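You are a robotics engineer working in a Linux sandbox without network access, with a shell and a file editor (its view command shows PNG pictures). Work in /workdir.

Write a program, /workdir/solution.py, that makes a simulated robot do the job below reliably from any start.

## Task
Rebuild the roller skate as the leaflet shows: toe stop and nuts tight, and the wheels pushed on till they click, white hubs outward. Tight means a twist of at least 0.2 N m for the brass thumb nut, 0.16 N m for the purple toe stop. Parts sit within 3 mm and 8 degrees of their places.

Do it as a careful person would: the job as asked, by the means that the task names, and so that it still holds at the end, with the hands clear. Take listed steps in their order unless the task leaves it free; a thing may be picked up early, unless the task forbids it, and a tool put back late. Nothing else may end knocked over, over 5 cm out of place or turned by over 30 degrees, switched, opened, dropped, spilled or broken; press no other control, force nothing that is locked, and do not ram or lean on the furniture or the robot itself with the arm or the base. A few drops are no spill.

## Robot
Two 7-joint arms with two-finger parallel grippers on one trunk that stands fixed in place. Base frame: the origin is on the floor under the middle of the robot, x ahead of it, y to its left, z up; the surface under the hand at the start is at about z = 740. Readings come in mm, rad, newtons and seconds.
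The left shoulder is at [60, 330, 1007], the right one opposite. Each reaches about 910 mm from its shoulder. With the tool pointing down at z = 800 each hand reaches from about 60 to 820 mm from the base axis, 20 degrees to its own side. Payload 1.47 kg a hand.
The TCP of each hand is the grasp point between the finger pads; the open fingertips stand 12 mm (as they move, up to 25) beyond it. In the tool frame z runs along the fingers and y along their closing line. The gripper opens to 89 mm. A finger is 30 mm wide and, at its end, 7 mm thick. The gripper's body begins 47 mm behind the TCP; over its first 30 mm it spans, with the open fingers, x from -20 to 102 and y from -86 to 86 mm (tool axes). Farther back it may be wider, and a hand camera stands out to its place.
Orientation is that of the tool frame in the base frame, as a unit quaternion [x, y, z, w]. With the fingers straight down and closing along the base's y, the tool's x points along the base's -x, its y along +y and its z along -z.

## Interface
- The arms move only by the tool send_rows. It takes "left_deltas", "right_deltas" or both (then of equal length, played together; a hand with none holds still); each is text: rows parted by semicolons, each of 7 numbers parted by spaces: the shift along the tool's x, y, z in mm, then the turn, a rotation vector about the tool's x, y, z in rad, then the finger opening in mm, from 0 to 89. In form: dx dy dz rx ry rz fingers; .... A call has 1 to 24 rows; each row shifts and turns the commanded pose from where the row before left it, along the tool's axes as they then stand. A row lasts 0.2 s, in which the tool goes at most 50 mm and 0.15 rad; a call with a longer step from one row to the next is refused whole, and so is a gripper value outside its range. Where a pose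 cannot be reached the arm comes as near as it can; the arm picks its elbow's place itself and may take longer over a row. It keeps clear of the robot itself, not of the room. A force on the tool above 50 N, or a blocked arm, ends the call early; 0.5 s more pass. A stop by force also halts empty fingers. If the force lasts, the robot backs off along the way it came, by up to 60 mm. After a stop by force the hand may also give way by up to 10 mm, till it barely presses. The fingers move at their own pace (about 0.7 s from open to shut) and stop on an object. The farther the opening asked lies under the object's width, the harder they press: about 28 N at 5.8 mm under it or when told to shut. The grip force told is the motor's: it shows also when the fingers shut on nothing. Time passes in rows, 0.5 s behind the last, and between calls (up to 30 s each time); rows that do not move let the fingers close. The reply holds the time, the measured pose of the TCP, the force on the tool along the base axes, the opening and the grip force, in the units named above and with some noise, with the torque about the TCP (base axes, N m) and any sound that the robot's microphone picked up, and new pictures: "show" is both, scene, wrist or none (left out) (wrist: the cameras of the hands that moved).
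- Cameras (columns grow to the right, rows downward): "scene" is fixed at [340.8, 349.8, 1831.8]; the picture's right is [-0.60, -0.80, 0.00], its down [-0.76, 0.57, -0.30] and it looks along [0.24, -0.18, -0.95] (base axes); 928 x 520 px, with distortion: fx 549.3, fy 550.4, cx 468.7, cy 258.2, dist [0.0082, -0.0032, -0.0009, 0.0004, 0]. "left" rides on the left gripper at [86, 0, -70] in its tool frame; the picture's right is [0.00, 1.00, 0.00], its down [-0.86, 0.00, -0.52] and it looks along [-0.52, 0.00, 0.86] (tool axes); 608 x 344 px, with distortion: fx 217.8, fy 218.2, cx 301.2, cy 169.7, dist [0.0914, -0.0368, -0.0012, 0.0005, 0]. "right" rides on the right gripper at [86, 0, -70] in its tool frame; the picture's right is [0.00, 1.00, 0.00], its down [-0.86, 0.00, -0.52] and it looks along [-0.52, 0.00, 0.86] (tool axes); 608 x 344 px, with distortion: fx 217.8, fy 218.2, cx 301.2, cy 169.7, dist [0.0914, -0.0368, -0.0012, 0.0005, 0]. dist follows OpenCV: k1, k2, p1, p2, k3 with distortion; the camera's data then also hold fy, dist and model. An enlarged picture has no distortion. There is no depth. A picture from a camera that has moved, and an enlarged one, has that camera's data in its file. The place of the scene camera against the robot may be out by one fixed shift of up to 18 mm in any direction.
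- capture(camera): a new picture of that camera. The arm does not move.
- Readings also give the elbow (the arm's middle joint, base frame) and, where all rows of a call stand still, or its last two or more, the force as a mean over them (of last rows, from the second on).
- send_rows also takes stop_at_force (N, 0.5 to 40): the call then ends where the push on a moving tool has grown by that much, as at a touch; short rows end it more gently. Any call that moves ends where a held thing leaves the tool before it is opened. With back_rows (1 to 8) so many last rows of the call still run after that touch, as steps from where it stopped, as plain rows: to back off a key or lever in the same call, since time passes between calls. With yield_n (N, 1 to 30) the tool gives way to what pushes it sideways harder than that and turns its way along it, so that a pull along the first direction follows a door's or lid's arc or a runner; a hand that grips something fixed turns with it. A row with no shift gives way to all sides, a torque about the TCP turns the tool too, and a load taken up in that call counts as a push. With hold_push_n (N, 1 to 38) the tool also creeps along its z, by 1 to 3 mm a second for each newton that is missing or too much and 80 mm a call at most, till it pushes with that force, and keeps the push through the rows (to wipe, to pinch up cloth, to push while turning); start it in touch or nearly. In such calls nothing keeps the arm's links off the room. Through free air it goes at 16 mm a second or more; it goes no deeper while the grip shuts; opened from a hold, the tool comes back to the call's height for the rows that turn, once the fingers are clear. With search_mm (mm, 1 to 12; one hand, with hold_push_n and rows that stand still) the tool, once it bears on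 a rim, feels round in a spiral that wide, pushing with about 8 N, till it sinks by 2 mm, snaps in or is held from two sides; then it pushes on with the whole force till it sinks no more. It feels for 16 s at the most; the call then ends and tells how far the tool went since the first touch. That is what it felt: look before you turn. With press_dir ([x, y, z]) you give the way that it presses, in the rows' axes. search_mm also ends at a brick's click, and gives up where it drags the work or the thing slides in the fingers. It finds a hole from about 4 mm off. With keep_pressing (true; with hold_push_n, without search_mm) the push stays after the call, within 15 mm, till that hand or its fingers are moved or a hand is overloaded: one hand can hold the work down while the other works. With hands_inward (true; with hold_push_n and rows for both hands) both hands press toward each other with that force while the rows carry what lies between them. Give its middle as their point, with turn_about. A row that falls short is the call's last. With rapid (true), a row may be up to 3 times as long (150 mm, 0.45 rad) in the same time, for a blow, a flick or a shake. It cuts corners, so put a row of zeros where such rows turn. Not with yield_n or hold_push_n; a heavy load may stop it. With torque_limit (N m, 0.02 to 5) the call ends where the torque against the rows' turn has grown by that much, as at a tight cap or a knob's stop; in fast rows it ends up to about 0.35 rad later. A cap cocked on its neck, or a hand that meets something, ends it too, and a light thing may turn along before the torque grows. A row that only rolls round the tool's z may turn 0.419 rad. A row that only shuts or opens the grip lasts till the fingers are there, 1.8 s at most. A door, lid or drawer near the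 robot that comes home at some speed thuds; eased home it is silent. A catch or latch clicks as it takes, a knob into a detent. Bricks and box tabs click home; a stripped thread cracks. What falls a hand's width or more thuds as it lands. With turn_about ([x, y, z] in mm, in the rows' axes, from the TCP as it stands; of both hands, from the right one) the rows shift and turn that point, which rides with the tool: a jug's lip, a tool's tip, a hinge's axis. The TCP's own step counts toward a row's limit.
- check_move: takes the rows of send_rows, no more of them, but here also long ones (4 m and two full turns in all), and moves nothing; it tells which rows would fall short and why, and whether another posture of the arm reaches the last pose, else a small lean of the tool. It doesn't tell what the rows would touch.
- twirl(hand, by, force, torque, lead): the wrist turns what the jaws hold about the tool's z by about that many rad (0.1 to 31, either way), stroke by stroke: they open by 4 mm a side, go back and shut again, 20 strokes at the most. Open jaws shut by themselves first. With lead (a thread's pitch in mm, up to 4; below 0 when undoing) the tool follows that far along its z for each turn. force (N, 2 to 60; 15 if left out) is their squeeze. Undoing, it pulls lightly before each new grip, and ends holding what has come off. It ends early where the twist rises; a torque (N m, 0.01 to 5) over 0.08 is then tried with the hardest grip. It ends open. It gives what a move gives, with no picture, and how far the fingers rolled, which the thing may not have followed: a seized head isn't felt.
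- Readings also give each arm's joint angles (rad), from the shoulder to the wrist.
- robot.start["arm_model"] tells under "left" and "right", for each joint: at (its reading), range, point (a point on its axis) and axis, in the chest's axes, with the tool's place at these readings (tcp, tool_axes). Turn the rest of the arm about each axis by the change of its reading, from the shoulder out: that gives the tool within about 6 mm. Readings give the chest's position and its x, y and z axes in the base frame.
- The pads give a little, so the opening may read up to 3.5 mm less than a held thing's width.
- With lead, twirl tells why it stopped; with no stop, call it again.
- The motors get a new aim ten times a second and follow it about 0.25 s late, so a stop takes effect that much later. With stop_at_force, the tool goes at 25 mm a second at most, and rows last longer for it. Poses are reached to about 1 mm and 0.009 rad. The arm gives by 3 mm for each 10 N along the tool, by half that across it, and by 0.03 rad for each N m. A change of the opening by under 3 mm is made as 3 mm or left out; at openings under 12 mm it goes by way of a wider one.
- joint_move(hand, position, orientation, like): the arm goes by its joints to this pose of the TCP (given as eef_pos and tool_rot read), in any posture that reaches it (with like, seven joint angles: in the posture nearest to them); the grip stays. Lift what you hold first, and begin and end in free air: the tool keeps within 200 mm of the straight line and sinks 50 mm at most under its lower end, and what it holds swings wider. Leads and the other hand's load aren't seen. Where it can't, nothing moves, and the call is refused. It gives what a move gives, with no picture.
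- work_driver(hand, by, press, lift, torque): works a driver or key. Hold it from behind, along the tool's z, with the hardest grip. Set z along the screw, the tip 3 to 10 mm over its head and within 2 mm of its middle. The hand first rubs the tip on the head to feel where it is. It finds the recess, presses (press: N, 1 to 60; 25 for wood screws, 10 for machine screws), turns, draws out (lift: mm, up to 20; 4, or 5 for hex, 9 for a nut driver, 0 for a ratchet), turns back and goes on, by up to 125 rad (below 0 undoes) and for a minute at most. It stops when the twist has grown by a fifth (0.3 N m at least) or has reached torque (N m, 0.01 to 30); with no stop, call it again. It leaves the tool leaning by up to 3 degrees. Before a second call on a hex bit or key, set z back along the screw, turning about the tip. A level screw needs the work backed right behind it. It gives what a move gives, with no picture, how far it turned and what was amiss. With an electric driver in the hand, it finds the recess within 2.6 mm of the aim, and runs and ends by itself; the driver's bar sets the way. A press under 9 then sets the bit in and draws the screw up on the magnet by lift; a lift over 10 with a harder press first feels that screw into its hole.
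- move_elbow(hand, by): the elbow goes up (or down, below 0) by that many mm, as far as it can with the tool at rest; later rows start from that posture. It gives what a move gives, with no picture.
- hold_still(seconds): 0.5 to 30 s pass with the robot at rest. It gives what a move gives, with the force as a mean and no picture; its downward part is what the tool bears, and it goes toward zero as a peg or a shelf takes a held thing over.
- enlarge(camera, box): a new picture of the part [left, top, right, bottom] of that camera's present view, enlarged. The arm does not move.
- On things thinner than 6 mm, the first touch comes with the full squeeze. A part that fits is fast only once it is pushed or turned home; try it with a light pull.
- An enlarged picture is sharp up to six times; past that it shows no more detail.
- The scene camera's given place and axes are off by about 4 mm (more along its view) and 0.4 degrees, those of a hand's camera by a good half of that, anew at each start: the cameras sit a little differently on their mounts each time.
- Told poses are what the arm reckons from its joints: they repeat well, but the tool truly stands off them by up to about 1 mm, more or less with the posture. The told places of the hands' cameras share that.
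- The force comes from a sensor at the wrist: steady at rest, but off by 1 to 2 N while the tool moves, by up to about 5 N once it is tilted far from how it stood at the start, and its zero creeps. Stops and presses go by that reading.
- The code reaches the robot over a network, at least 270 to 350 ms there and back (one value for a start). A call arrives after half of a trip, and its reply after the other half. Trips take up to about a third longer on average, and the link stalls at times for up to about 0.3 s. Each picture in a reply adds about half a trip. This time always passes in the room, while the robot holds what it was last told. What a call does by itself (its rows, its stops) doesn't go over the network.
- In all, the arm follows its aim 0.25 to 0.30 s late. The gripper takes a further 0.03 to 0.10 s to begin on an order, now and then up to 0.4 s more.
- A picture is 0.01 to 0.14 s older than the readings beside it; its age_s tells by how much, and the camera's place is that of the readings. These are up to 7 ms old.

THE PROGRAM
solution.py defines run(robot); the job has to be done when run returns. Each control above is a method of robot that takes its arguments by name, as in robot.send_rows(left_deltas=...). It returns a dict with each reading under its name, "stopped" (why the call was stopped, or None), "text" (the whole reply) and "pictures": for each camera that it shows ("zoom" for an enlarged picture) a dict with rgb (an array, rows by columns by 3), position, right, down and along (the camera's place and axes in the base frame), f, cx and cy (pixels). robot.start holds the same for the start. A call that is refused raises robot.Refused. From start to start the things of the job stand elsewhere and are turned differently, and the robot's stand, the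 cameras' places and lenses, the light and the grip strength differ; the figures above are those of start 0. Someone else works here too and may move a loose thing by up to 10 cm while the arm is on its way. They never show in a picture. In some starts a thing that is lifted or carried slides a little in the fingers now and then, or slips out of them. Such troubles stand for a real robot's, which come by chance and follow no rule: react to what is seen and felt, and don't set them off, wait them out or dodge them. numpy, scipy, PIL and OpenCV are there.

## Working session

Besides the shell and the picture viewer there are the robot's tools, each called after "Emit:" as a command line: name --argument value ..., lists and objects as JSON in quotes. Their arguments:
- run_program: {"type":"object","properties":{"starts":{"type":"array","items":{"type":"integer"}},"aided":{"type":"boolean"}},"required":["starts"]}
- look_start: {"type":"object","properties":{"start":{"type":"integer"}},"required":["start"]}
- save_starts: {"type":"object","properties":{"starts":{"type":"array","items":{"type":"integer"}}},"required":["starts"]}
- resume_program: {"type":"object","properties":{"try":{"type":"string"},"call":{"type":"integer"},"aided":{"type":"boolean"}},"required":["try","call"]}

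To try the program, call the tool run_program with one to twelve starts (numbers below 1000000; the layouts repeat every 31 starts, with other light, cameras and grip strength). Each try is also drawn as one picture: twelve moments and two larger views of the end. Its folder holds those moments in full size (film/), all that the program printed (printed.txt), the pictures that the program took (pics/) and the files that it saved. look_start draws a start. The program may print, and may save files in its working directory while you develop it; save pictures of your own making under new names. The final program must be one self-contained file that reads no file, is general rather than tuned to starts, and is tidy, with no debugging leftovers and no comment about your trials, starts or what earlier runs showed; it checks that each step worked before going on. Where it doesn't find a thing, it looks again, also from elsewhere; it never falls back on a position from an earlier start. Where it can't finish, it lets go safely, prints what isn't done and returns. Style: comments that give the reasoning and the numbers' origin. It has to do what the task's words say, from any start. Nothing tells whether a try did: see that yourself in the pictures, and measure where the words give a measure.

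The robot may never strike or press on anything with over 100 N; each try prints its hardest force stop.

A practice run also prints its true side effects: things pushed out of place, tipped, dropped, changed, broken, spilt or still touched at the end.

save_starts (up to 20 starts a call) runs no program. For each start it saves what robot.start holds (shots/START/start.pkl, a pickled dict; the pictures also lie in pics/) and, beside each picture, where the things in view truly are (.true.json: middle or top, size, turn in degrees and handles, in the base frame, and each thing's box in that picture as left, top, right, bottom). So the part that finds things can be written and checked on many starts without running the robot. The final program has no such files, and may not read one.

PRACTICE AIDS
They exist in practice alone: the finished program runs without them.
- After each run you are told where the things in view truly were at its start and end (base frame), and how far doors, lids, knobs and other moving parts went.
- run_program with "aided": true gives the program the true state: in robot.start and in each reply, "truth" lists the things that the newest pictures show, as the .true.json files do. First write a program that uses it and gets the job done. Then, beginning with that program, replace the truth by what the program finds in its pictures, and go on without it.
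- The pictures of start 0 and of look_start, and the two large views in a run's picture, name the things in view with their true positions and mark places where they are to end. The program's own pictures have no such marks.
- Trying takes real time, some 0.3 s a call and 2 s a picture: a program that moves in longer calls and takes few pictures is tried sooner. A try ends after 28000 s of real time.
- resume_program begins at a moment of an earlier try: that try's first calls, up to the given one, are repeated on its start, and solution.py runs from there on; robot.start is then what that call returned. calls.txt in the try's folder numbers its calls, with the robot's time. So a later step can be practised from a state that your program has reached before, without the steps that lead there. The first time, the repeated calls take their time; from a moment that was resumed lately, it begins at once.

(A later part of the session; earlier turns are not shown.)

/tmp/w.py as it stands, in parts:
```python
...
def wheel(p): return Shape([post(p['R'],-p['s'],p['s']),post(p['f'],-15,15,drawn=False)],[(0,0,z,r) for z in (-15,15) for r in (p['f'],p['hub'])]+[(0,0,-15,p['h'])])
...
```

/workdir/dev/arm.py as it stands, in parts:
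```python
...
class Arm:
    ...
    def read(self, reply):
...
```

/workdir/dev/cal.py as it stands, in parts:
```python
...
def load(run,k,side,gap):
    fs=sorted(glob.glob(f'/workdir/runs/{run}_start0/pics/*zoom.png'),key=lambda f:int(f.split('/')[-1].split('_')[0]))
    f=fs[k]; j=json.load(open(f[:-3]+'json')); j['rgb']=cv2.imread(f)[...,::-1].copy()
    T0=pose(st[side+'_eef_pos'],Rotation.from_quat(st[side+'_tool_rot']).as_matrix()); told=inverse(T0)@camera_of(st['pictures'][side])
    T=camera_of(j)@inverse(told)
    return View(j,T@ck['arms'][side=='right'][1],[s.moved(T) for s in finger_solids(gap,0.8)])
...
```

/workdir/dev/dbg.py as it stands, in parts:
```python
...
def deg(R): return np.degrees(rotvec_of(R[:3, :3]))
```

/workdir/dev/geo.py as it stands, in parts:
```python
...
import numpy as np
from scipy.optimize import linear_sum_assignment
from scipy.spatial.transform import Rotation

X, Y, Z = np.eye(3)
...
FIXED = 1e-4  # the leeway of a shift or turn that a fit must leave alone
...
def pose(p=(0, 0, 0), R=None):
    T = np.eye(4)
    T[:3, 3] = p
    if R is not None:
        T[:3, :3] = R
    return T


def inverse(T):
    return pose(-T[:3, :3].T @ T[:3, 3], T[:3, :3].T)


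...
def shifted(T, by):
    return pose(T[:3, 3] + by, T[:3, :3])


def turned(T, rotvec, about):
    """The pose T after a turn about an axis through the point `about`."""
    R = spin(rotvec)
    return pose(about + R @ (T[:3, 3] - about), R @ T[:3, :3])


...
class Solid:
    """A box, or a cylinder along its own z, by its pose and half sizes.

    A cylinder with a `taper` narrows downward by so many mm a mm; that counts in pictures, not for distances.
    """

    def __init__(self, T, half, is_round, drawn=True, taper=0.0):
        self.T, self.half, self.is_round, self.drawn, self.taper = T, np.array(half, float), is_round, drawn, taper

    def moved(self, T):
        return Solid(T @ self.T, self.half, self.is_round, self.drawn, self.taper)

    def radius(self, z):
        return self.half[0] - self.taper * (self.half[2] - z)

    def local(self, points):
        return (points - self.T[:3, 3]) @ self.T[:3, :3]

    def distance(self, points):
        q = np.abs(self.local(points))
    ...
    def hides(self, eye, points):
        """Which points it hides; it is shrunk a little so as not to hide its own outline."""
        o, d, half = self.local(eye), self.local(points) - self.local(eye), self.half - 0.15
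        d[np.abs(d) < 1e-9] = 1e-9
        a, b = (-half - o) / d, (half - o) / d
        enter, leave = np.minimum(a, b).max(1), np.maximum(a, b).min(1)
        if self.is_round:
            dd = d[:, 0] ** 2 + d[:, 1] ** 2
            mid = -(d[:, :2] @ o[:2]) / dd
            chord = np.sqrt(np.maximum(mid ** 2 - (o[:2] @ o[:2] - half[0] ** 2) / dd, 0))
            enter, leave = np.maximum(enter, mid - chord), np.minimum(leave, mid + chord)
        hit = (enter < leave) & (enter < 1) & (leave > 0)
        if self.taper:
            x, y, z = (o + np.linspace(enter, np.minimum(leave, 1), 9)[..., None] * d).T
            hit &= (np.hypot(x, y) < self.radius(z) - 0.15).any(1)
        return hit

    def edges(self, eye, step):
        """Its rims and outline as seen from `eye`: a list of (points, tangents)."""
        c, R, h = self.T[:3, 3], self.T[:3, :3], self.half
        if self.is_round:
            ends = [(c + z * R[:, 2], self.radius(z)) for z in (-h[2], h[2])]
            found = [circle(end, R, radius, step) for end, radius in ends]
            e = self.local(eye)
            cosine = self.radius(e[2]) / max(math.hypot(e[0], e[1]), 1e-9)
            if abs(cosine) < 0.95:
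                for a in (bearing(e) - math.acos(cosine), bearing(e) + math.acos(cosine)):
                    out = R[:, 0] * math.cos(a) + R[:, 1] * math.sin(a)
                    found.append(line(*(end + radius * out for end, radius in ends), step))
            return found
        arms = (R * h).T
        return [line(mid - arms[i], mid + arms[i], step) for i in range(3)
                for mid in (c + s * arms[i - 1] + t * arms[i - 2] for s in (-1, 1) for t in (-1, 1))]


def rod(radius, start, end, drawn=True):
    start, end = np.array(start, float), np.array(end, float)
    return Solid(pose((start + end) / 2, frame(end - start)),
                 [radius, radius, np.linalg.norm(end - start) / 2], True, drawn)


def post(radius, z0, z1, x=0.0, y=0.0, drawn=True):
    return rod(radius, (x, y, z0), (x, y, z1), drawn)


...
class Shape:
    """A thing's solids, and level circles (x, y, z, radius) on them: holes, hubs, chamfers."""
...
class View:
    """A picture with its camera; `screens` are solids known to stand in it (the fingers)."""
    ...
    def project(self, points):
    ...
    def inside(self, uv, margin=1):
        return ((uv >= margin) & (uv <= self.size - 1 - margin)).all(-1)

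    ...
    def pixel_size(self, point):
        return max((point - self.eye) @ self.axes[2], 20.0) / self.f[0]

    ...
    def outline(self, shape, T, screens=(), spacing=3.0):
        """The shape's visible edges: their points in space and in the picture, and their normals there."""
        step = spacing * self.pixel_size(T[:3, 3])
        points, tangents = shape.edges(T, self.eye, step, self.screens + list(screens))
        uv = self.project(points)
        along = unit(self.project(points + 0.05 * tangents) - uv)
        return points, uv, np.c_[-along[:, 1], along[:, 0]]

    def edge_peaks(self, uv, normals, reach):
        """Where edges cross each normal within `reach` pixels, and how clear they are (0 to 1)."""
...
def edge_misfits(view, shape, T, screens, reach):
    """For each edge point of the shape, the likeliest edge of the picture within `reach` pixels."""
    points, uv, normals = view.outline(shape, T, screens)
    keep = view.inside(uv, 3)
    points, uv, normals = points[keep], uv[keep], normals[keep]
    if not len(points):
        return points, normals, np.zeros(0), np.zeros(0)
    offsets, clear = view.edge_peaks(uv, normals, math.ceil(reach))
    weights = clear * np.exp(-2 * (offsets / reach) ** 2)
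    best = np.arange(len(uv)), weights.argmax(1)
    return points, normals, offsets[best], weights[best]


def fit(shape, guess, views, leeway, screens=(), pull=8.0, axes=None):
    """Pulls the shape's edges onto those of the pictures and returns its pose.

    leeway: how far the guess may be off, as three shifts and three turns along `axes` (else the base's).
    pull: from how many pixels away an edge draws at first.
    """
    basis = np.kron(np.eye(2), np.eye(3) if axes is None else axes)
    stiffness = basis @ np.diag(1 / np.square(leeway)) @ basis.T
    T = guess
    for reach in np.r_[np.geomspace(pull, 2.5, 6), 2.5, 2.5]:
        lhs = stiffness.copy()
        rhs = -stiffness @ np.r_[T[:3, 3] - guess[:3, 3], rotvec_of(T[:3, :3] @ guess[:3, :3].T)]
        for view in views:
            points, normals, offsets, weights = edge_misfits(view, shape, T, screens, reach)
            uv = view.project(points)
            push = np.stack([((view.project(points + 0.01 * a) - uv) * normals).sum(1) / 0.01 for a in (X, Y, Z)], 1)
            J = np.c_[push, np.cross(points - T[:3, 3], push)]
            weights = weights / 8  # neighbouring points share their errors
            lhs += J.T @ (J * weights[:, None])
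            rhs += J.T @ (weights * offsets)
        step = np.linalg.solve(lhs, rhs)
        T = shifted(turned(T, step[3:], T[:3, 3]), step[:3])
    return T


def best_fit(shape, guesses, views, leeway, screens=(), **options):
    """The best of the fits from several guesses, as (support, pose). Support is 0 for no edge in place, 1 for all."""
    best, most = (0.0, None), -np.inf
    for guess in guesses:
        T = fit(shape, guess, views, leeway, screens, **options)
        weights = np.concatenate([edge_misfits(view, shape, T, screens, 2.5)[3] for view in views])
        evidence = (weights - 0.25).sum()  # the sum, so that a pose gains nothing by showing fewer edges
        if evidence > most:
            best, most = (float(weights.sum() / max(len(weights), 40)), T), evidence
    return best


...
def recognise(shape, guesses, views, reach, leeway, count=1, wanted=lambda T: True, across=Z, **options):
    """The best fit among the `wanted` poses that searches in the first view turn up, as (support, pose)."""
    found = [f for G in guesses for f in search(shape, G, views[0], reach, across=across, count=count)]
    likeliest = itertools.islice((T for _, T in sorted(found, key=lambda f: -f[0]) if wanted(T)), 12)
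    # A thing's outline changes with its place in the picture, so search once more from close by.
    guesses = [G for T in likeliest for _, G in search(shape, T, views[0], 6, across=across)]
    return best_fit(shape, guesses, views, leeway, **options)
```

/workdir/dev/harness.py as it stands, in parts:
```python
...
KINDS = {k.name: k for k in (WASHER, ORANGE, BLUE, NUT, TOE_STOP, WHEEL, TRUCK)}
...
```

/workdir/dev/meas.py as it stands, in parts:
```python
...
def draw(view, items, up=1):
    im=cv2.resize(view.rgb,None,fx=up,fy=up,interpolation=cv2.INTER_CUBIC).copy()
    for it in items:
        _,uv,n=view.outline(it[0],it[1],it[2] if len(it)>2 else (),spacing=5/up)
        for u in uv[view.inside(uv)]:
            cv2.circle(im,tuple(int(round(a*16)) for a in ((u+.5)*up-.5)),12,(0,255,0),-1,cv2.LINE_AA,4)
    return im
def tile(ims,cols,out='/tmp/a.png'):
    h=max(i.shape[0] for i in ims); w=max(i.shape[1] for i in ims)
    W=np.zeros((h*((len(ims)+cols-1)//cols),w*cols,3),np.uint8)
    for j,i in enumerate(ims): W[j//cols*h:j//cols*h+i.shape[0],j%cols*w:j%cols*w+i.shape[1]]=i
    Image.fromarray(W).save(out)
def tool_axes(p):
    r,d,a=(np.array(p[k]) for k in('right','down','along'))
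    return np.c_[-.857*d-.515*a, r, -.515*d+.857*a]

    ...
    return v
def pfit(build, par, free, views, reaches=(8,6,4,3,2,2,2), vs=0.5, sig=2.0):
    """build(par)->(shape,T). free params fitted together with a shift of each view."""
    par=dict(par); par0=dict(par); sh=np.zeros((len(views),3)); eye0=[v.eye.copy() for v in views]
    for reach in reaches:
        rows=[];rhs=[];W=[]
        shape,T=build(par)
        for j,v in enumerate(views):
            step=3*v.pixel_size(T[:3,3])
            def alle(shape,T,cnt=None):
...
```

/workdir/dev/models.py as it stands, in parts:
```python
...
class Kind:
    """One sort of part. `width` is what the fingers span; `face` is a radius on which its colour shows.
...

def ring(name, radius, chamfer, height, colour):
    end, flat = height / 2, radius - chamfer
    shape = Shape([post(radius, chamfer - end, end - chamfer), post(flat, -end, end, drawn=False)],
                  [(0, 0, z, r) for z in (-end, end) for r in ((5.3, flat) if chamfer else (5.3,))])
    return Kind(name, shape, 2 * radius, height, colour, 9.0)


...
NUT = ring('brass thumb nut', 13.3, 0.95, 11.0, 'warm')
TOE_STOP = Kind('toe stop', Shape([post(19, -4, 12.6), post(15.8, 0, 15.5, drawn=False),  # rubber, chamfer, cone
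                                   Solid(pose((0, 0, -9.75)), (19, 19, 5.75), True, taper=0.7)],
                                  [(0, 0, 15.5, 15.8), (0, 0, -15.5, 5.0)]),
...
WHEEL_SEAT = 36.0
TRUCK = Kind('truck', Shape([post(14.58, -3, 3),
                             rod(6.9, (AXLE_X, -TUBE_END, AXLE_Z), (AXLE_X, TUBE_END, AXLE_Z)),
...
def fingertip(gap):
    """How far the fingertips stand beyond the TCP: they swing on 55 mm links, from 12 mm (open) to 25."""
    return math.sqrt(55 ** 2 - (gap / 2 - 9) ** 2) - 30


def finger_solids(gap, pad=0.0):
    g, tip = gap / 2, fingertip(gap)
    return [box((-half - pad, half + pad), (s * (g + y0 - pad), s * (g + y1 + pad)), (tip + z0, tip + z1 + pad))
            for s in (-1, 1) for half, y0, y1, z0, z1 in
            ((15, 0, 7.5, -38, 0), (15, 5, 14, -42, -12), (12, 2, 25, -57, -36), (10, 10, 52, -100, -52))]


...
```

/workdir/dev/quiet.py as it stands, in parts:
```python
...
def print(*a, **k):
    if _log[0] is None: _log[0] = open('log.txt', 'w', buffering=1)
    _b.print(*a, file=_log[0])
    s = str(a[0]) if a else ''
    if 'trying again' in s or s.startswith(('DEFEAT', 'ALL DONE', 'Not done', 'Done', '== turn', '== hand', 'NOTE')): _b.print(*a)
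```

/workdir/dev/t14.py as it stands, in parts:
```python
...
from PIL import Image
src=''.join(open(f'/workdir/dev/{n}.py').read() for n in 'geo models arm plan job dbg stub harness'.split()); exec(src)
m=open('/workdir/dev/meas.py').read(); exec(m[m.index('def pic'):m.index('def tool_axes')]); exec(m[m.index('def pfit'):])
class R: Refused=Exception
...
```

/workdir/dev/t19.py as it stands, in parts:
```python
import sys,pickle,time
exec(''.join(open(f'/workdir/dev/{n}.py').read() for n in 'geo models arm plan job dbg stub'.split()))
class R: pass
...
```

View /tmp/a.png

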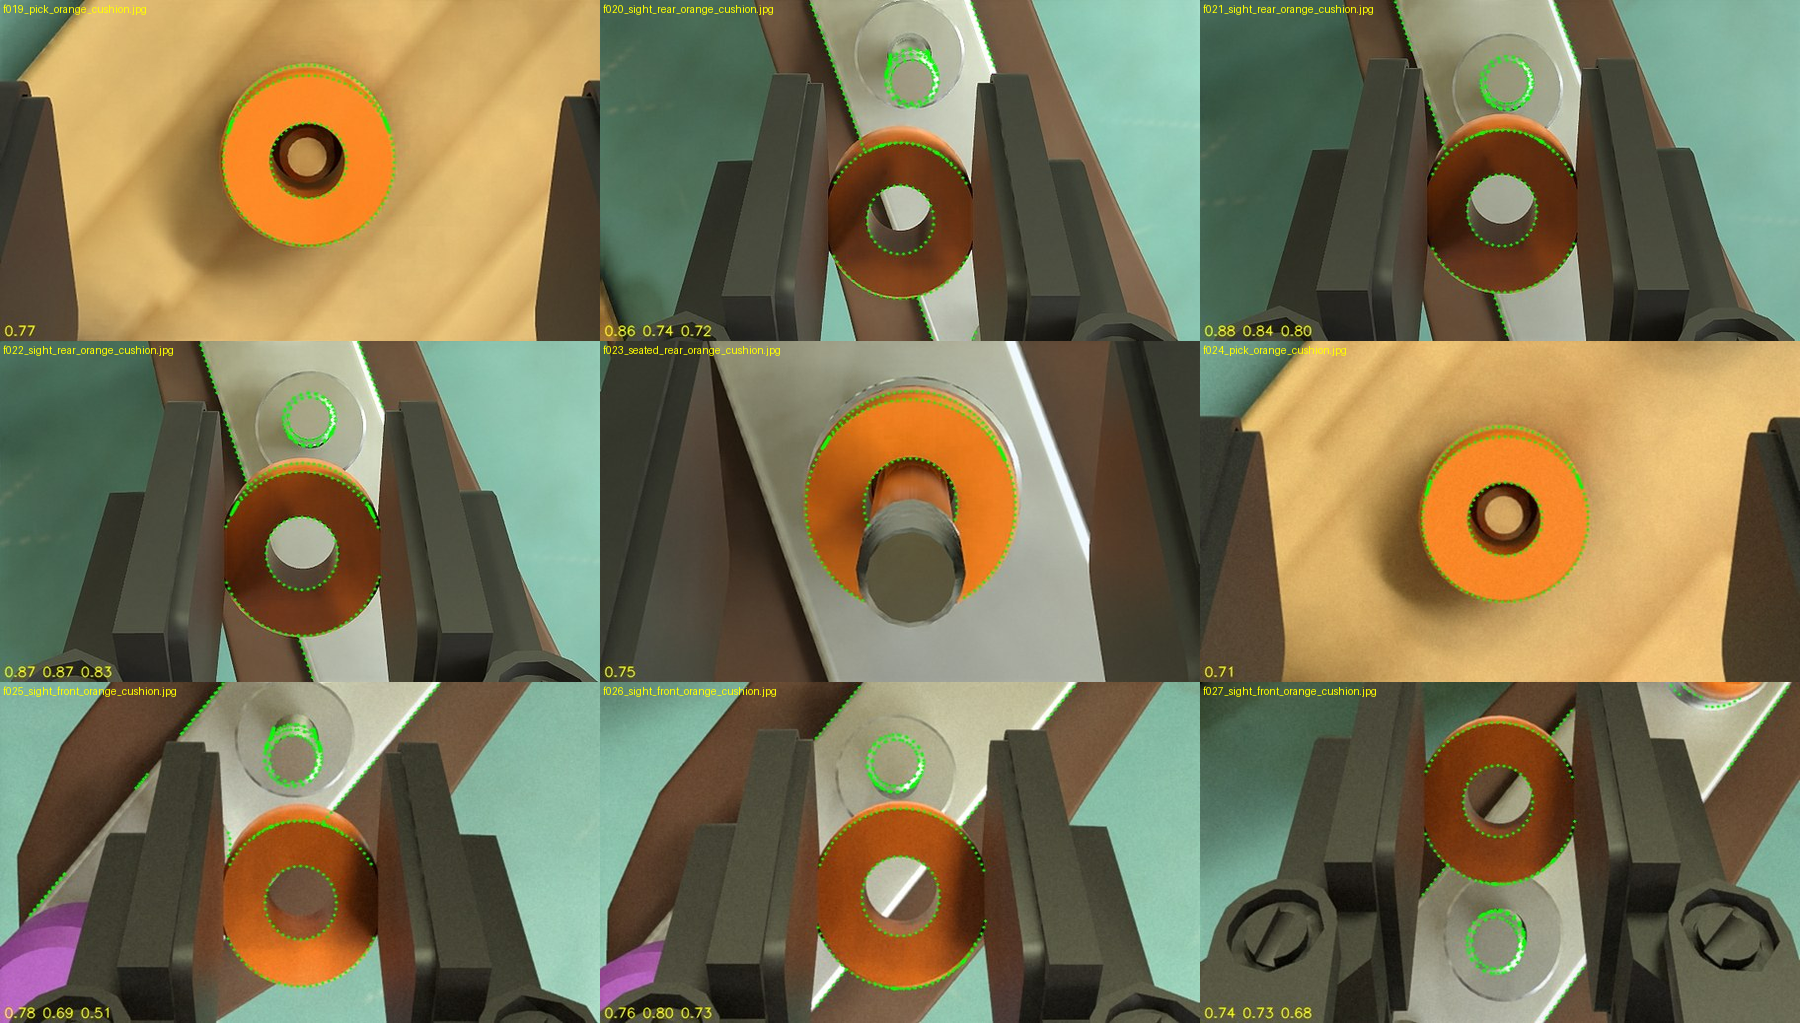

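```bash
cd /workdir/dev; cat > off.py <<'EOF'
import sys,glob,json,re,time
from PIL import Image
src=''.join(open(f'/workdir/dev/{n}.py').read() for n in 'geo models arm plan job dbg stub harness'.split()); exec(src)
m=open('/workdir/dev/meas.py').read(); exec(m[m.index('def pic'):m.index('def tool_axes')]); exec(m[m.index('def pfit'):])
class R: Refused=Exception
def loadv(f):
    rgb,eye,axes,fo,c,dist,scr,poses=pickle.load(open(f,'rb'))[:8]
    v=View(dict(rgb=rgb,f=fo[0],fy=fo[1],cx=c[0],cy=c[1],dist=dist),pose(eye,axes.T),[Solid(*s) for s in scr])
    if scr:
        gap=np.linalg.norm(scr[0][0][:3,3]-scr[4][0][:3,3])-7.5; v.gap=gap
        v.T=scr[0][0]@inverse(finger_solids(gap,0.8)[0].T)
    return v,poses
def kind_of(f):
    return [k for k in KINDS.values() if k.name.replace(' ','_') in f][0]
EOF
cat > t22.py <<'EOF'
exec(open('/workdir/dev/off.py').read())
ims=[]
for f in ['025_start6/v020*','025_start6/v019*','025_start6/v023*','025_start5/v*sight_rear_blue*']:
    f=glob.glob('/workdir/runs/'+f)[0]; v,P=loadv(f); k=kind_of(f)
    T=pose(P[0][:3,3]); s,T=best_fit(k.shape,[shifted(T,h*Z) for h in (-3,0,3)],[v],(3,3,3,FIXED,FIXED,FIXED))
    print(s,T[:3,3])
    u=v.project(T[:3,3]).astype(int); r=int(17/v.pixel_size(T[:3,3]))
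    for im in (cv2.resize(v.rgb,None,fx=3,fy=3,interpolation=cv2.INTER_CUBIC),draw(v,[(k.shape,T)],3)):
        im=np.pad(im,((300,300),(300,300),(0,0)))
        ims.append(cv2.resize(im[300+3*(u[1]-r):300+3*(u[1]+r),300+3*(u[0]-r):300+3*(u[0]+r)],(450,450)))
tile(ims,4)
EOF
python3 t22.py
```

```text
0.679052747689044 [743.95 119.62 977.64]
0.7713318434000833 [731.41 374.79 759.83]
0.665228369113363 [761.61 110.97 923.88]
0.8453482891889665 [740.81 109.33 980.04]
```

View /tmp/a.png

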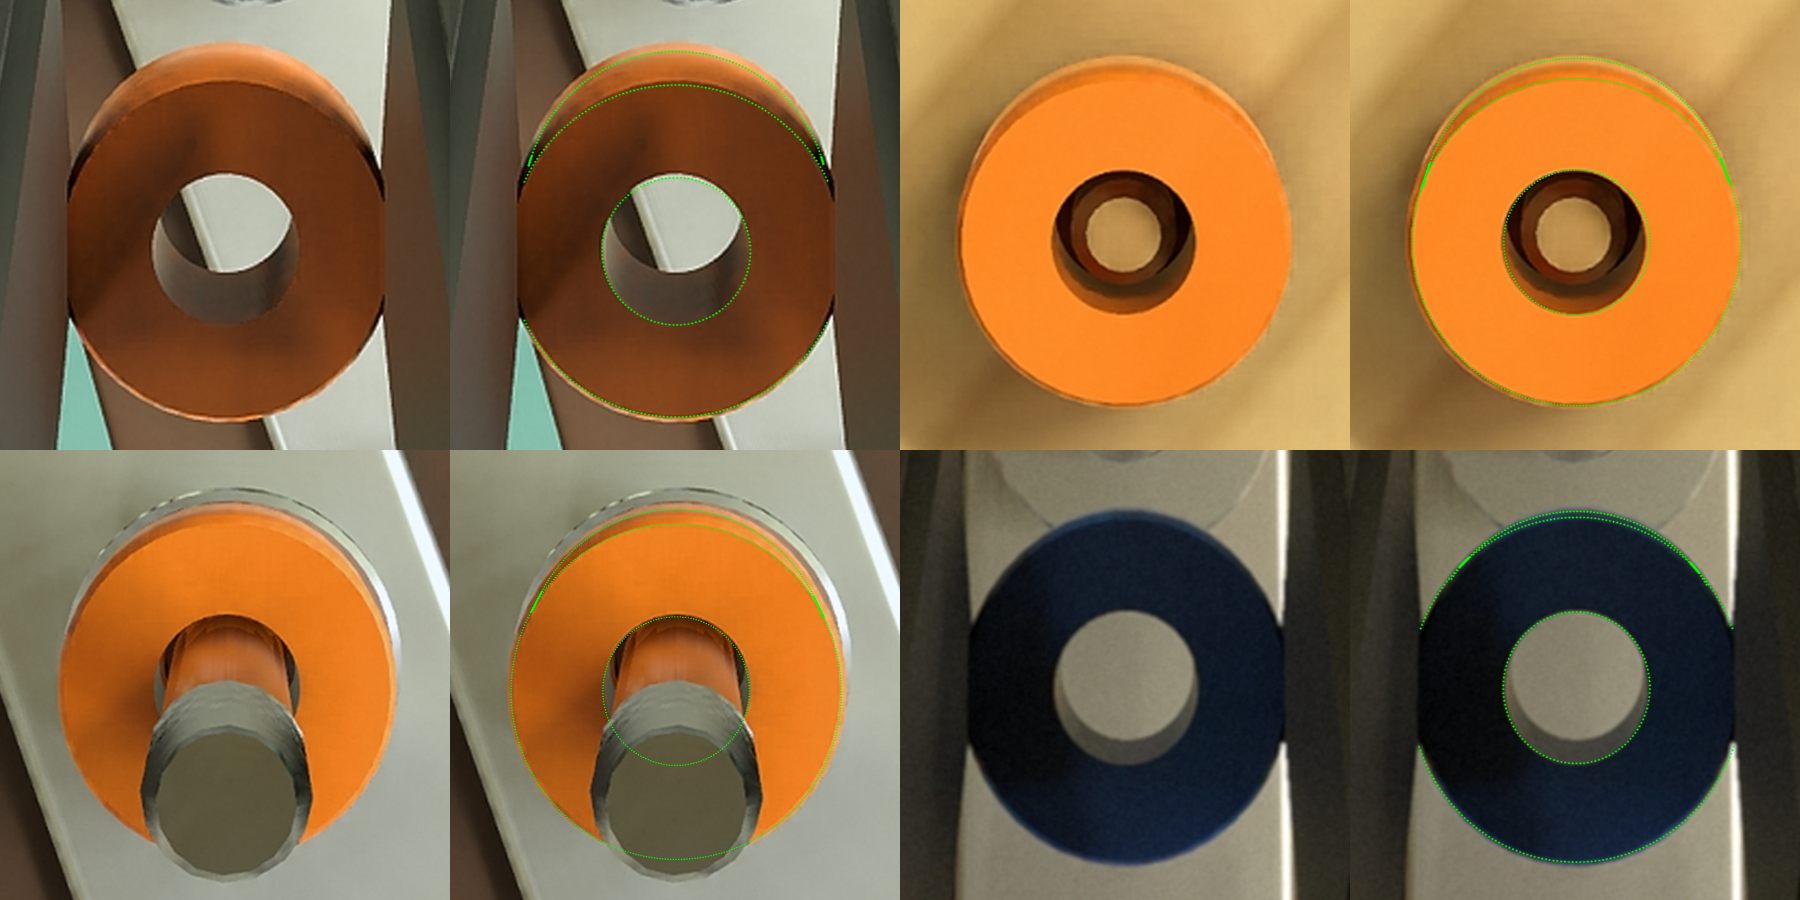

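```bash
cd /workdir/dev; mkdir -p bak2; cp geo.py models.py arm.py plan.py job.py bak2/; python3 - <<'EOF'
s=open('geo.py').read()
s=s.replace('''    A cylinder with a `taper` narrows downward by so many mm a mm; that counts in pictures, not for distances.
    """

    def __init__(self, T, half, is_round, drawn=True, taper=0.0):
        self.T, self.half, self.is_round, self.drawn, self.taper = T, np.array(half, float), is_round, drawn, taper

    def moved(self, T):
        return Solid(T @ self.T, self.half, self.is_round, self.drawn, self.taper)
''','''    A cylinder may have a `bore` of some radius, or a `taper` by which it narrows downward (mm a mm).
    Both count in pictures, not for distances.
    """

    def __init__(self, T, half, is_round, drawn=True, taper=0.0, bore=0.0):
        self.T, self.half, self.is_round = T, np.array(half, float), is_round
        self.drawn, self.taper, self.bore = drawn, taper, bore

    def moved(self, T):
        return Solid(T @ self.T, self.half, self.is_round, self.drawn, self.taper, self.bore)
''')
s=s.replace('''        if self.taper:
            x, y, z = (o + np.linspace(enter, np.minimum(leave, 1), 9)[..., None] * d).T
            hit &= (np.hypot(x, y) < self.radius(z) - 0.15).any(1)
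''','''        if self.taper or self.bore:
            x, y, z = (o + np.linspace(enter, np.minimum(leave, 1), 9 if self.taper else 2)[..., None] * d).T
            out = np.hypot(x, y)
            hit &= (out < self.radius(z) - 0.15 if self.taper else out > self.bore + 0.15).any(1)
''')
s=s.replace('''def post(radius, z0, z1, x=0.0, y=0.0, drawn=True):
    return rod(radius, (x, y, z0), (x, y, z1), drawn)
''','''def post(radius, z0, z1, x=0.0, y=0.0, drawn=True, **options):
    return Solid(pose((x, y, (z0 + z1) / 2)), [radius, radius, (z1 - z0) / 2], True, drawn, **options)
''')
open('geo.py','w').write(s)
EOF
cat > t23.py <<'EOF'
exec(open('/workdir/dev/off.py').read())
ims=[]
for name,r,c,h,cz in (('orange_cushion',12.4,.5,12,3),('blue_cushion',12.4,.5,11,3),('steel_washer',13.4,.7,5,.7),('brass_thumb_nut',13.3,.95,11,.95)):
    res=[]
    for f in sorted(glob.glob(f'/workdir/runs/025_*/v*sight*{name}.pkl'))[:12]:
        v,P=loadv(f); k=kind_of(f)
        def build(p):
            e=h/2
            sh=Shape([post(p['r'],p['cz']-e,e-p['cz'],bore=p['b']),post(p['f'],-e,e,drawn=False,bore=p['b'])],[(0,0,z,q) for z in (-e,e) for q in (p['b'],p['f'])])
            return sh,pose((p['x'],p['y'],p['z']))
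        par=dict(r=r,f=r-c,cz=cz,b=5.3,x=0,y=0,z=0)
        sh=build(par)[0]
        s,T=best_fit(sh,[pose(P[0][:3,3]+d*Z) for d in (-3,0,3)],[v],(3,3,3,FIXED,FIXED,FIXED))
        par.update(x=T[0,3],y=T[1,3],z=T[2,3])
        import io,contextlib
        with contextlib.redirect_stdout(io.StringIO()):
            par=pfit(build,par,['r','f','cz','b','x','y'],[v],reaches=(5,4,3,2,2),vs=0.01,sig=0.5)
        sh,T=build(par); w=edge_misfits(v,sh,T,(),2.5)[3].mean()
        res.append([par[q] for q in ('r','f','cz','b')]+[s,w,(T[:3,3]-P[0][:3,3])@v.axes[2]])
    print(name); print(np.array(res)); print(np.median(res,0))
    u=v.project(T[:3,3]).astype(int); r=int(17/v.pixel_size(T[:3,3]))
    for im in (cv2.resize(v.rgb,None,fx=3,fy=3,interpolation=cv2.INTER_CUBIC),draw(v,[(sh,T)],3)):
        im=np.pad(im,((300,300),(300,300),(0,0)))
        ims.append(cv2.resize(im[300+3*(u[1]-r):300+3*(u[1]+r),300+3*(u[0]-r):300+3*(u[0]+r)],(450,450)))
tile(ims,4)
EOF
python3 t23.py
```

```text
orange_cushion
[[12.45 11.91  3.03  5.24  0.58  0.59 -1.19]
 [12.4  11.95  3.29  5.32  0.6   0.62 -2.78]
 [12.37 12.01  2.74  5.31  0.58  0.58 -2.59]
 [12.45 11.88  2.67  5.28  0.57  0.57 -1.68]
 [12.34 11.98  2.78  5.21  0.75  0.8   0.04]
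 [12.41 11.95  3.29  5.34  0.64  0.65 -1.81]
 [12.19 12.16  2.99  5.39  0.68  0.81  1.3 ]
 [12.37 11.95  2.84  5.31  0.63  0.63 -3.64]
 [12.34 11.93  3.15  5.3   0.51  0.52 -1.38]
 [12.13 12.11  2.96  5.4   0.55  0.69  2.11]
 [12.15 12.08  2.92  5.36  0.58  0.67 -0.54]
 [12.49 11.88  2.79  5.25  0.63  0.64 -1.27]]
[12.37 11.95  2.94  5.31  0.59  0.64 -1.33]
blue_cushion
[[12.34 12.    2.68  5.22  0.73  0.81 -0.8 ]
 [12.42 11.93  3.18  5.34  0.6   0.61 -2.97]
 [12.24 12.07  2.3   5.35  0.65  0.75  0.42]
 [12.16 12.04  3.09  5.36  0.71  0.82 -0.38]
 [12.37 11.97  2.76  5.18  0.77  0.82 -0.42]
 [12.32 11.95  2.39  5.26  0.81  0.85 -0.16]
 [12.09 12.04  2.93  5.39  0.67  0.82  1.08]]
[12.32 12.    2.76  5.34  0.71  0.82 -0.38]
steel_washer
[[13.41 12.68  0.7   5.37  0.78  0.79 -0.46]
 [13.41 12.67  0.69  5.34  0.79  0.8  -0.83]
 [13.4  12.69  0.68  5.35  0.84  0.85 -0.44]
 [13.43 12.68  0.84  5.32  0.75  0.75 -0.4 ]
 [13.42 12.74  0.91  5.38  0.66  0.68 -0.72]
 [13.41 12.69  0.75  5.33  0.84  0.84  0.05]
 [13.39 12.67  0.63  5.38  0.73  0.74 -0.64]
 [13.43 12.68  0.95  5.33  0.81  0.81 -0.14]
 [13.4  12.69  0.76  5.36  0.82  0.83 -0.71]
 [13.4  12.69  0.73  5.33  0.77  0.77  0.15]
 [13.41 12.68  0.76  5.33  0.86  0.86 -0.44]
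 [13.43 12.68  0.8   5.31  0.76  0.77  0.09]]
[13.41 12.68  0.76  5.34  0.79  0.79 -0.44]
brass_thumb_nut
[[13.26 12.39  1.41  5.33  0.66  0.72 -0.89]
 [13.2  12.38  1.28  5.35  0.64  0.66 -1.31]
 [13.   12.35  1.08  5.36  0.53  0.61 -0.14]
 [13.2  12.38  1.69  5.33  0.63  0.68 -1.33]
 [13.16 12.38  1.27  5.37  0.66  0.72 -0.85]
 [13.18 12.38  1.14  5.4   0.62  0.67 -0.64]]
[13.19 12.38  1.28  5.36  0.64  0.67 -0.87]
```

View /tmp/a.png

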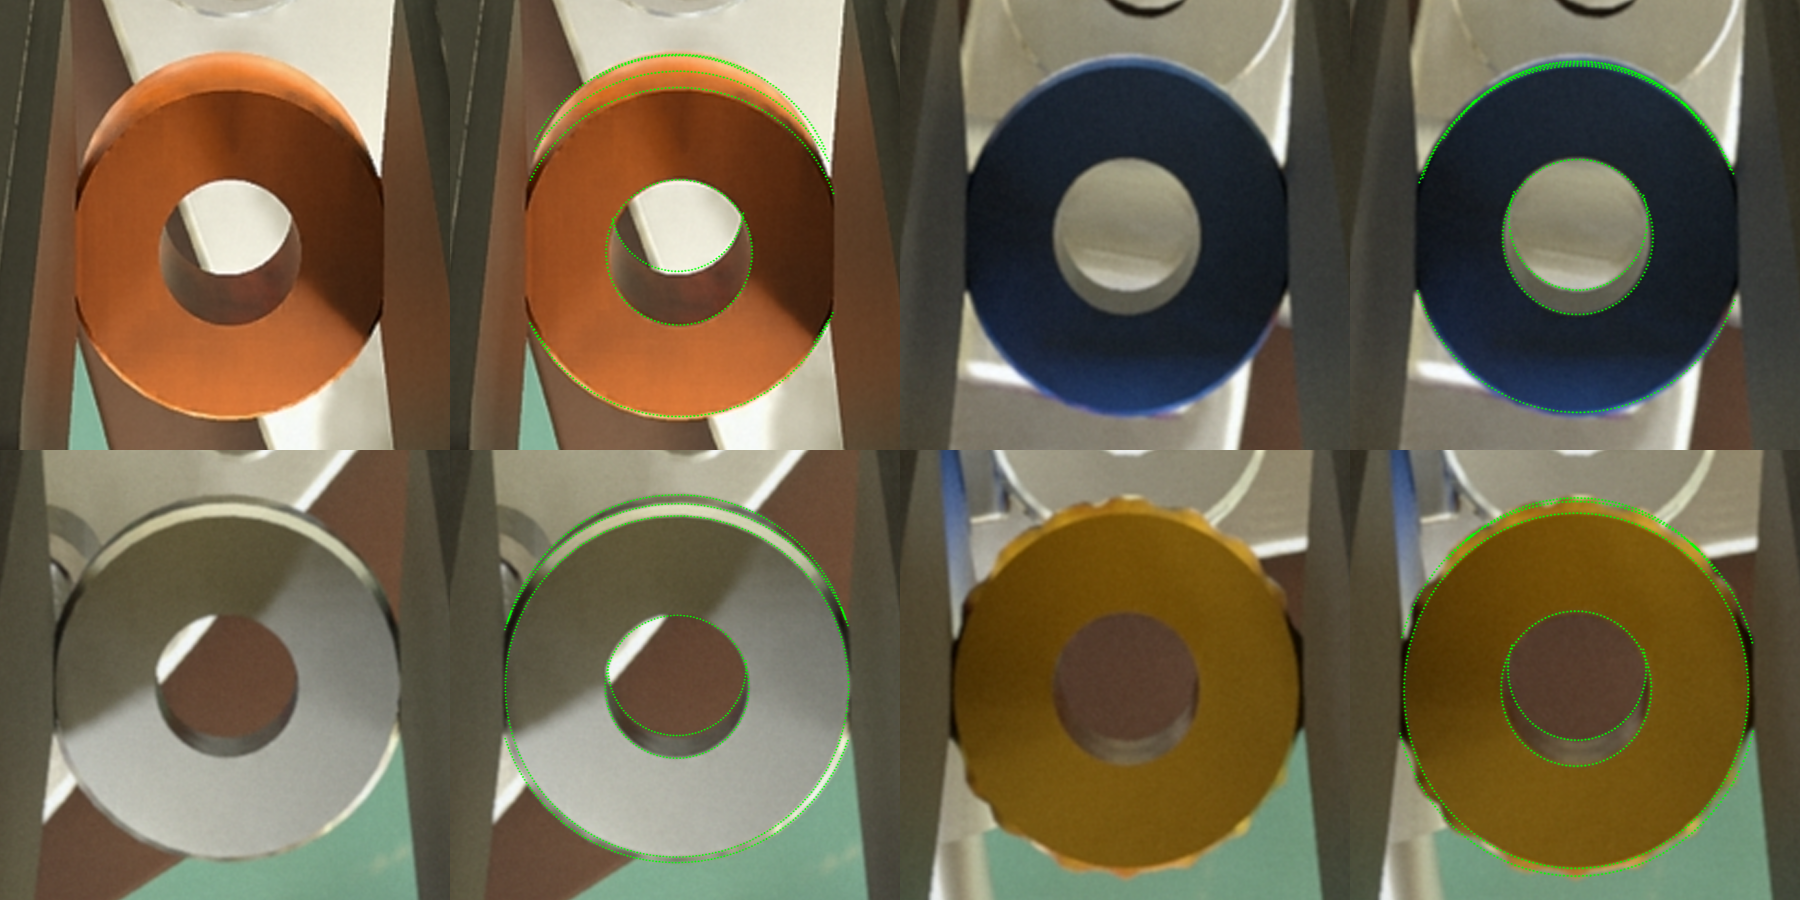

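```bash
cd /workdir/dev; python3 - <<'EOF'
s=open('geo.py').read()
s=s.replace('''from scipy.optimize import linear_sum_assignment
''','''from scipy.optimize import linear_sum_assignment
from scipy.spatial import cKDTree
''')
s=s.replace('''    Both count in pictures, not for distances.
    """
''','''    Both count in pictures, not for distances. `drawn` tells whether it shows edges: True, False or 'outline'.
    """
''')
s=s.replace('''            e = self.local(eye)
            cosine''','''            e = self.local(eye)
            if self.drawn == 'outline':  # a rounded rim shows only where the surface turns away
                points, tangents = found[int(e[2] > 0)]
                away = (np.cross(tangents, R[:, 2]) * (eye - points)).sum(1) < 0
                found[int(e[2] > 0)] = points[away], tangents[away]
            cosine''')
s=s.replace('''    """For each edge point of the shape, the likeliest edge of the picture within `reach` pixels."""
    points, uv, normals = view.outline(shape, T, screens)
    keep = view.inside(uv, 3)
    points, uv, normals = points[keep], uv[keep], normals[keep]
    if not len(points):
        return points, normals, np.zeros(0), np.zeros(0)
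    offsets, clear = view.edge_peaks(uv, normals, math.ceil(reach))
    weights = clear * np.exp(-2 * (offsets / reach) ** 2)
    best = np.arange(len(uv)), weights.argmax(1)
    return points, normals, offsets[best], weights[best]
''','''    """For each edge point of the shape, the likeliest edge of the picture within `reach` pixels.

    Returns the points, their normals, the edges' offsets, how clear they are, and each point's share:
    points that fall together in the picture count as one, so that no pose gains by lining up its rims.
    """
    points, uv, normals = view.outline(shape, T, screens)
    keep = view.inside(uv, 3)
    points, uv, normals = points[keep], uv[keep], normals[keep]
    if not len(points):
        return points, normals, np.zeros(0), np.zeros(0), np.zeros(0)
    offsets, clear = view.edge_peaks(uv, normals, math.ceil(reach))
    weights = clear * np.exp(-2 * (offsets / reach) ** 2)
    best = np.arange(len(uv)), weights.argmax(1)
    shares = 1 / cKDTree(uv).query_ball_point(uv, 2.4, return_length=True)
    return points, normals, offsets[best], weights[best], shares
''')
s=s.replace('''            points, normals, offsets, weights = edge_misfits(view, shape, T, screens, reach)''','''            points, normals, offsets, weights, shares = edge_misfits(view, shape, T, screens, reach)''')
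s=s.replace('''            weights = weights / 8  #''','''            weights = weights * shares / 8  #''')
s=s.replace('''        weights = np.concatenate([edge_misfits(view, shape, T, screens, 2.5)[3] for view in views])
        evidence = (weights - 0.25).sum()  # the sum, so that a pose gains nothing by showing fewer edges
        if evidence > most:
            best, most = (float(weights.sum() / max(len(weights), 40)), T), evidence
''','''        weights, shares = np.concatenate([edge_misfits(view, shape, T, screens, 2.5)[3:] for view in views], 1)
        evidence = (weights - 0.25) @ shares  # the sum, so that a pose gains nothing by showing fewer edges
        if evidence > most:
            best, most = (float(weights @ shares / max(shares.sum(), 40)), T), evidence
''')
open('geo.py','w').write(s)
s=open('models.py').read()
a=s.index('def ring('); b=s.index('TOE_STOP = Kind')
s=s[:a]+'''def ring(name, height, radius, flat, chamfer, colour, drawn=True):
    """`flat` is the radius of its faces; over the height `chamfer` it widens from there to the full radius."""
    end, bore = height / 2, 5.33
    shape = Shape([post(radius, chamfer - end, end - chamfer, drawn=drawn, bore=bore),
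                   post(flat, -end, end, drawn=False, bore=bore)], [(0, 0, z, r) for z in (-end, end) for r in (bore, flat)])
    return Kind(name, shape, 2 * radius, height, colour, 9.0)


# Round parts have their origin in the middle and z along the hole: up on the skate, or outward for a wheel.
WASHER = ring('steel washer', 5.0, 13.4, 12.7, 0.75, 'steel')
ORANGE = ring('orange cushion', 12.0, 12.45, 11.9, 2.8, 'warm', 'outline')
BLUE = ring('blue cushion', 11.0, 12.45, 11.9, 2.6, 'blue', 'outline')
NUT = ring('brass thumb nut', 11.0, 13.2, 12.4, 1.2, 'warm')
'''+s[b:]
s=s.replace("Shape([post(14.58, -3, 3),","Shape([post(14.58, -3, 3, bore=5.45),")
s=s.replace('''Solid(pose((0, 0, -9.75)), (19, 19, 5.75), True, taper=0.7)]''','''post(19, -15.5, -4, taper=0.7)]''')
open('models.py','w').write(s)
EOF
cat > t24.py <<'EOF'
exec(open('/workdir/dev/off.py').read())
for name in sys.argv[1:]:
    print(name)
    for f in sorted(glob.glob(f'/workdir/runs/025_*/v*sight*{name}.pkl'))[:14]:
        view,P=loadv(f); kind=kind_of(f); A=view.T
        guess=pose(P[0][:3,3]); (_,closing,along)=A[:3,:3].T
        sc,guess=best_fit(kind.shape,[shifted(guess,h*view.axes[2]) for h in (-4,0,4)],[view],(3,3,3,FIXED,FIXED,FIXED))
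        pads = A[:3, 3] + (fingertip(view.gap) - 8) * along
        guesses = [shifted(turned(guess, tilt * closing, pads), -sag * Z) for tilt in np.arange(-0.4, 0.41, 0.1) for sag in (0, 6)]
        roll=0.03
        slid = recognise(kind.shape, guesses, [view], 10, (4, 0.5, 4, roll, 0.15, roll), across=view.axes[2], axes=A[:3, :3], pull=14)
        print(f[14:32], f'{sc:.2f} depth {(guess[:3,3]-P[0][:3,3])@view.axes[2]:.1f} slid {slid[0]:.2f}', (slid[1][:3,3]-guess[:3,3])@A[:3,:3], deg(slid[1])@A[:3,:3])
EOF
python3 t24.py orange_cushion blue_cushion steel_washer brass_thumb_nut
```

```text
orange_cushion
025_start19/v020_s 0.63 depth -0.9 slid 0.68 [-2.06 -0.02  1.71] [ 0.21 -1.76  0.07]
025_start19/v023_s 0.66 depth -3.5 slid 0.72 [-0.71 -0.15  0.43] [ 1.26 -2.27  0.79]
025_start19/v024_s 0.56 depth 0.1 slid 0.72 [ 0.48 -0.05  0.29] [0.23 5.41 0.19]
025_start5/v020_si 0.64 depth -0.8 slid 0.67 [-1.09  0.01  0.81] [-0.32 -1.43 -0.17]
025_start5/v023_si 0.74 depth 0.5 slid 0.74 [-0.22  0.02  0.21] [-0.26 -0.38 -0.22]
025_start6/v020_si 0.72 depth -2.6 slid 0.77 [-0.23 -0.02  0.12] [ 0.24 -1.59  0.13]
025_start6/v021_si 0.65 depth -0.9 slid 0.77 [ 2.04  0.02 -0.83] [-0.19  8.89 -0.16]
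025_start6/v022_si 0.66 depth -0.5 slid 0.84 [ 1.39  0.   -0.22] [0.19 8.25 0.16]
025_start6/v025_si 0.55 depth -2.7 slid 0.66 [-0.8  -0.04  0.26] [ 0.27 -4.47  0.16]
025_start6/v026_si 0.72 depth 1.0 slid 0.76 [-0.13  0.08  0.3 ] [-0.59  1.46 -0.48]
025_start6/v027_si 0.57 depth 0.8 slid 0.76 [ 1.9  -0.1  -0.05] [ 0.42 14.35  0.48]
025_start7/v024_si 0.74 depth 0.6 slid 0.75 [-0.95 -0.04  0.71] [ 0.46 -1.32  0.25]
025_start7/v027_si 0.64 depth -1.5 slid 0.73 [-1.4   0.19  0.98] [-1.4  -2.73 -0.99]
blue_cushion
025_start19/v033_s 0.72 depth -0.3 slid 0.74 [-0.4  -0.    0.38] [ 0.22 -0.89  0.19]
025_start19/v036_s 0.66 depth -3.5 slid 0.72 [-0.44 -0.    0.29] [ 0.07 -1.78  0.04]
025_start19/v037_s 0.66 depth -1.2 slid 0.75 [ 0.72  0.12 -0.25] [-0.98  3.85 -0.85]
025_start5/v032_si 0.69 depth -0.2 slid 0.74 [-0.04  0.01 -0.01] [-0.1 -1.5 -0.1]
025_start5/v035_si 0.75 depth 0.4 slid 0.75 [-0.08  0.    0.07] [-0.19 -0.13 -0.17]
025_start7/v036_si 0.81 depth 0.3 slid 0.83 [-0.08  0.    0.03] [ 0.13 -1.02  0.11]
025_start7/v039_si 0.73 depth -0.3 slid 0.73 [-0.82 -0.02  0.63] [ 0.   -1.29 -0.  ]
steel_washer
025_start19/v014_s 0.78 depth -0.6 slid 0.78 [-0.26  0.    0.23] [-0.06 -0.82 -0.03]
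025_start19/v017_s 0.79 depth -0.9 slid 0.80 [-0.35 -0.    0.3 ] [ 0.11 -0.87  0.04]
025_start19/v040_s 0.84 depth -0.5 slid 0.85 [-0.16 -0.    0.14] [ 0.24 -0.76  0.13]
025_start19/v043_s 0.76 depth -0.4 slid 0.77 [-0.19  0.    0.14] [ 0.11 -1.53  0.1 ]
025_start5/v014_si 0.67 depth -0.8 slid 0.67 [-0.25  0.    0.22] [-0.11 -0.77 -0.08]
025_start5/v017_si 0.84 depth 0.0 slid 0.84 [-0.11  0.    0.11] [-0.13 -0.37 -0.07]
025_start5/v038_si 0.74 depth -0.7 slid 0.74 [-0.28 -0.01  0.23] [ 0.33 -1.06  0.16]
025_start5/v041_si 0.81 depth 0.0 slid 0.81 [-0.04  0.    0.03] [-0.04 -0.43 -0.03]
025_start6/v014_si 0.82 depth -0.7 slid 0.84 [-0.36  0.01  0.33] [-0.11 -1.3  -0.06]
025_start6/v017_si 0.77 depth 0.2 slid 0.77 [-0.12  0.    0.11] [-0.11 -0.54 -0.06]
025_start7/v018_si 0.86 depth -0.5 slid 0.86 [-0.12  0.    0.1 ] [ 0.35 -0.4   0.19]
025_start7/v021_si 0.76 depth -0.1 slid 0.76 [-0.24  0.02  0.23] [-0.26 -0.62 -0.15]
025_start7/v042_si 0.83 depth -0.4 slid 0.83 [-0.04  0.01  0.03] [ 0.12 -0.21  0.08]
025_start7/v045_si 0.73 depth -0.1 slid 0.73 [ 0.01 -0.   -0.  ] [0.19 0.02 0.15]
brass_thumb_nut
025_start19/v046_s 0.69 depth -0.6 slid 0.71 [-0.52  0.01  0.34] [-0.13 -1.3  -0.03]
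025_start19/v049_s 0.67 depth -1.0 slid 0.68 [-0.14  0.01  0.07] [-0.1  -0.79 -0.08]
025_start5/v044_si 0.61 depth 0.4 slid 0.62 [ 0.03 -0.01 -0.01] [0.09 0.12 0.08]
025_start5/v054_si 0.64 depth -0.9 slid 0.64 [ 0.06  0.03 -0.06] [-0.39  0.   -0.28]
025_start7/v048_si 0.72 depth -0.7 slid 0.72 [-0.05 -0.    0.02] [ 0.   -0.36  0.  ]
025_start7/v051_si 0.65 depth -0.4 slid 0.66 [-0.09  0.01  0.03] [-0.07 -0.7  -0.06]
```

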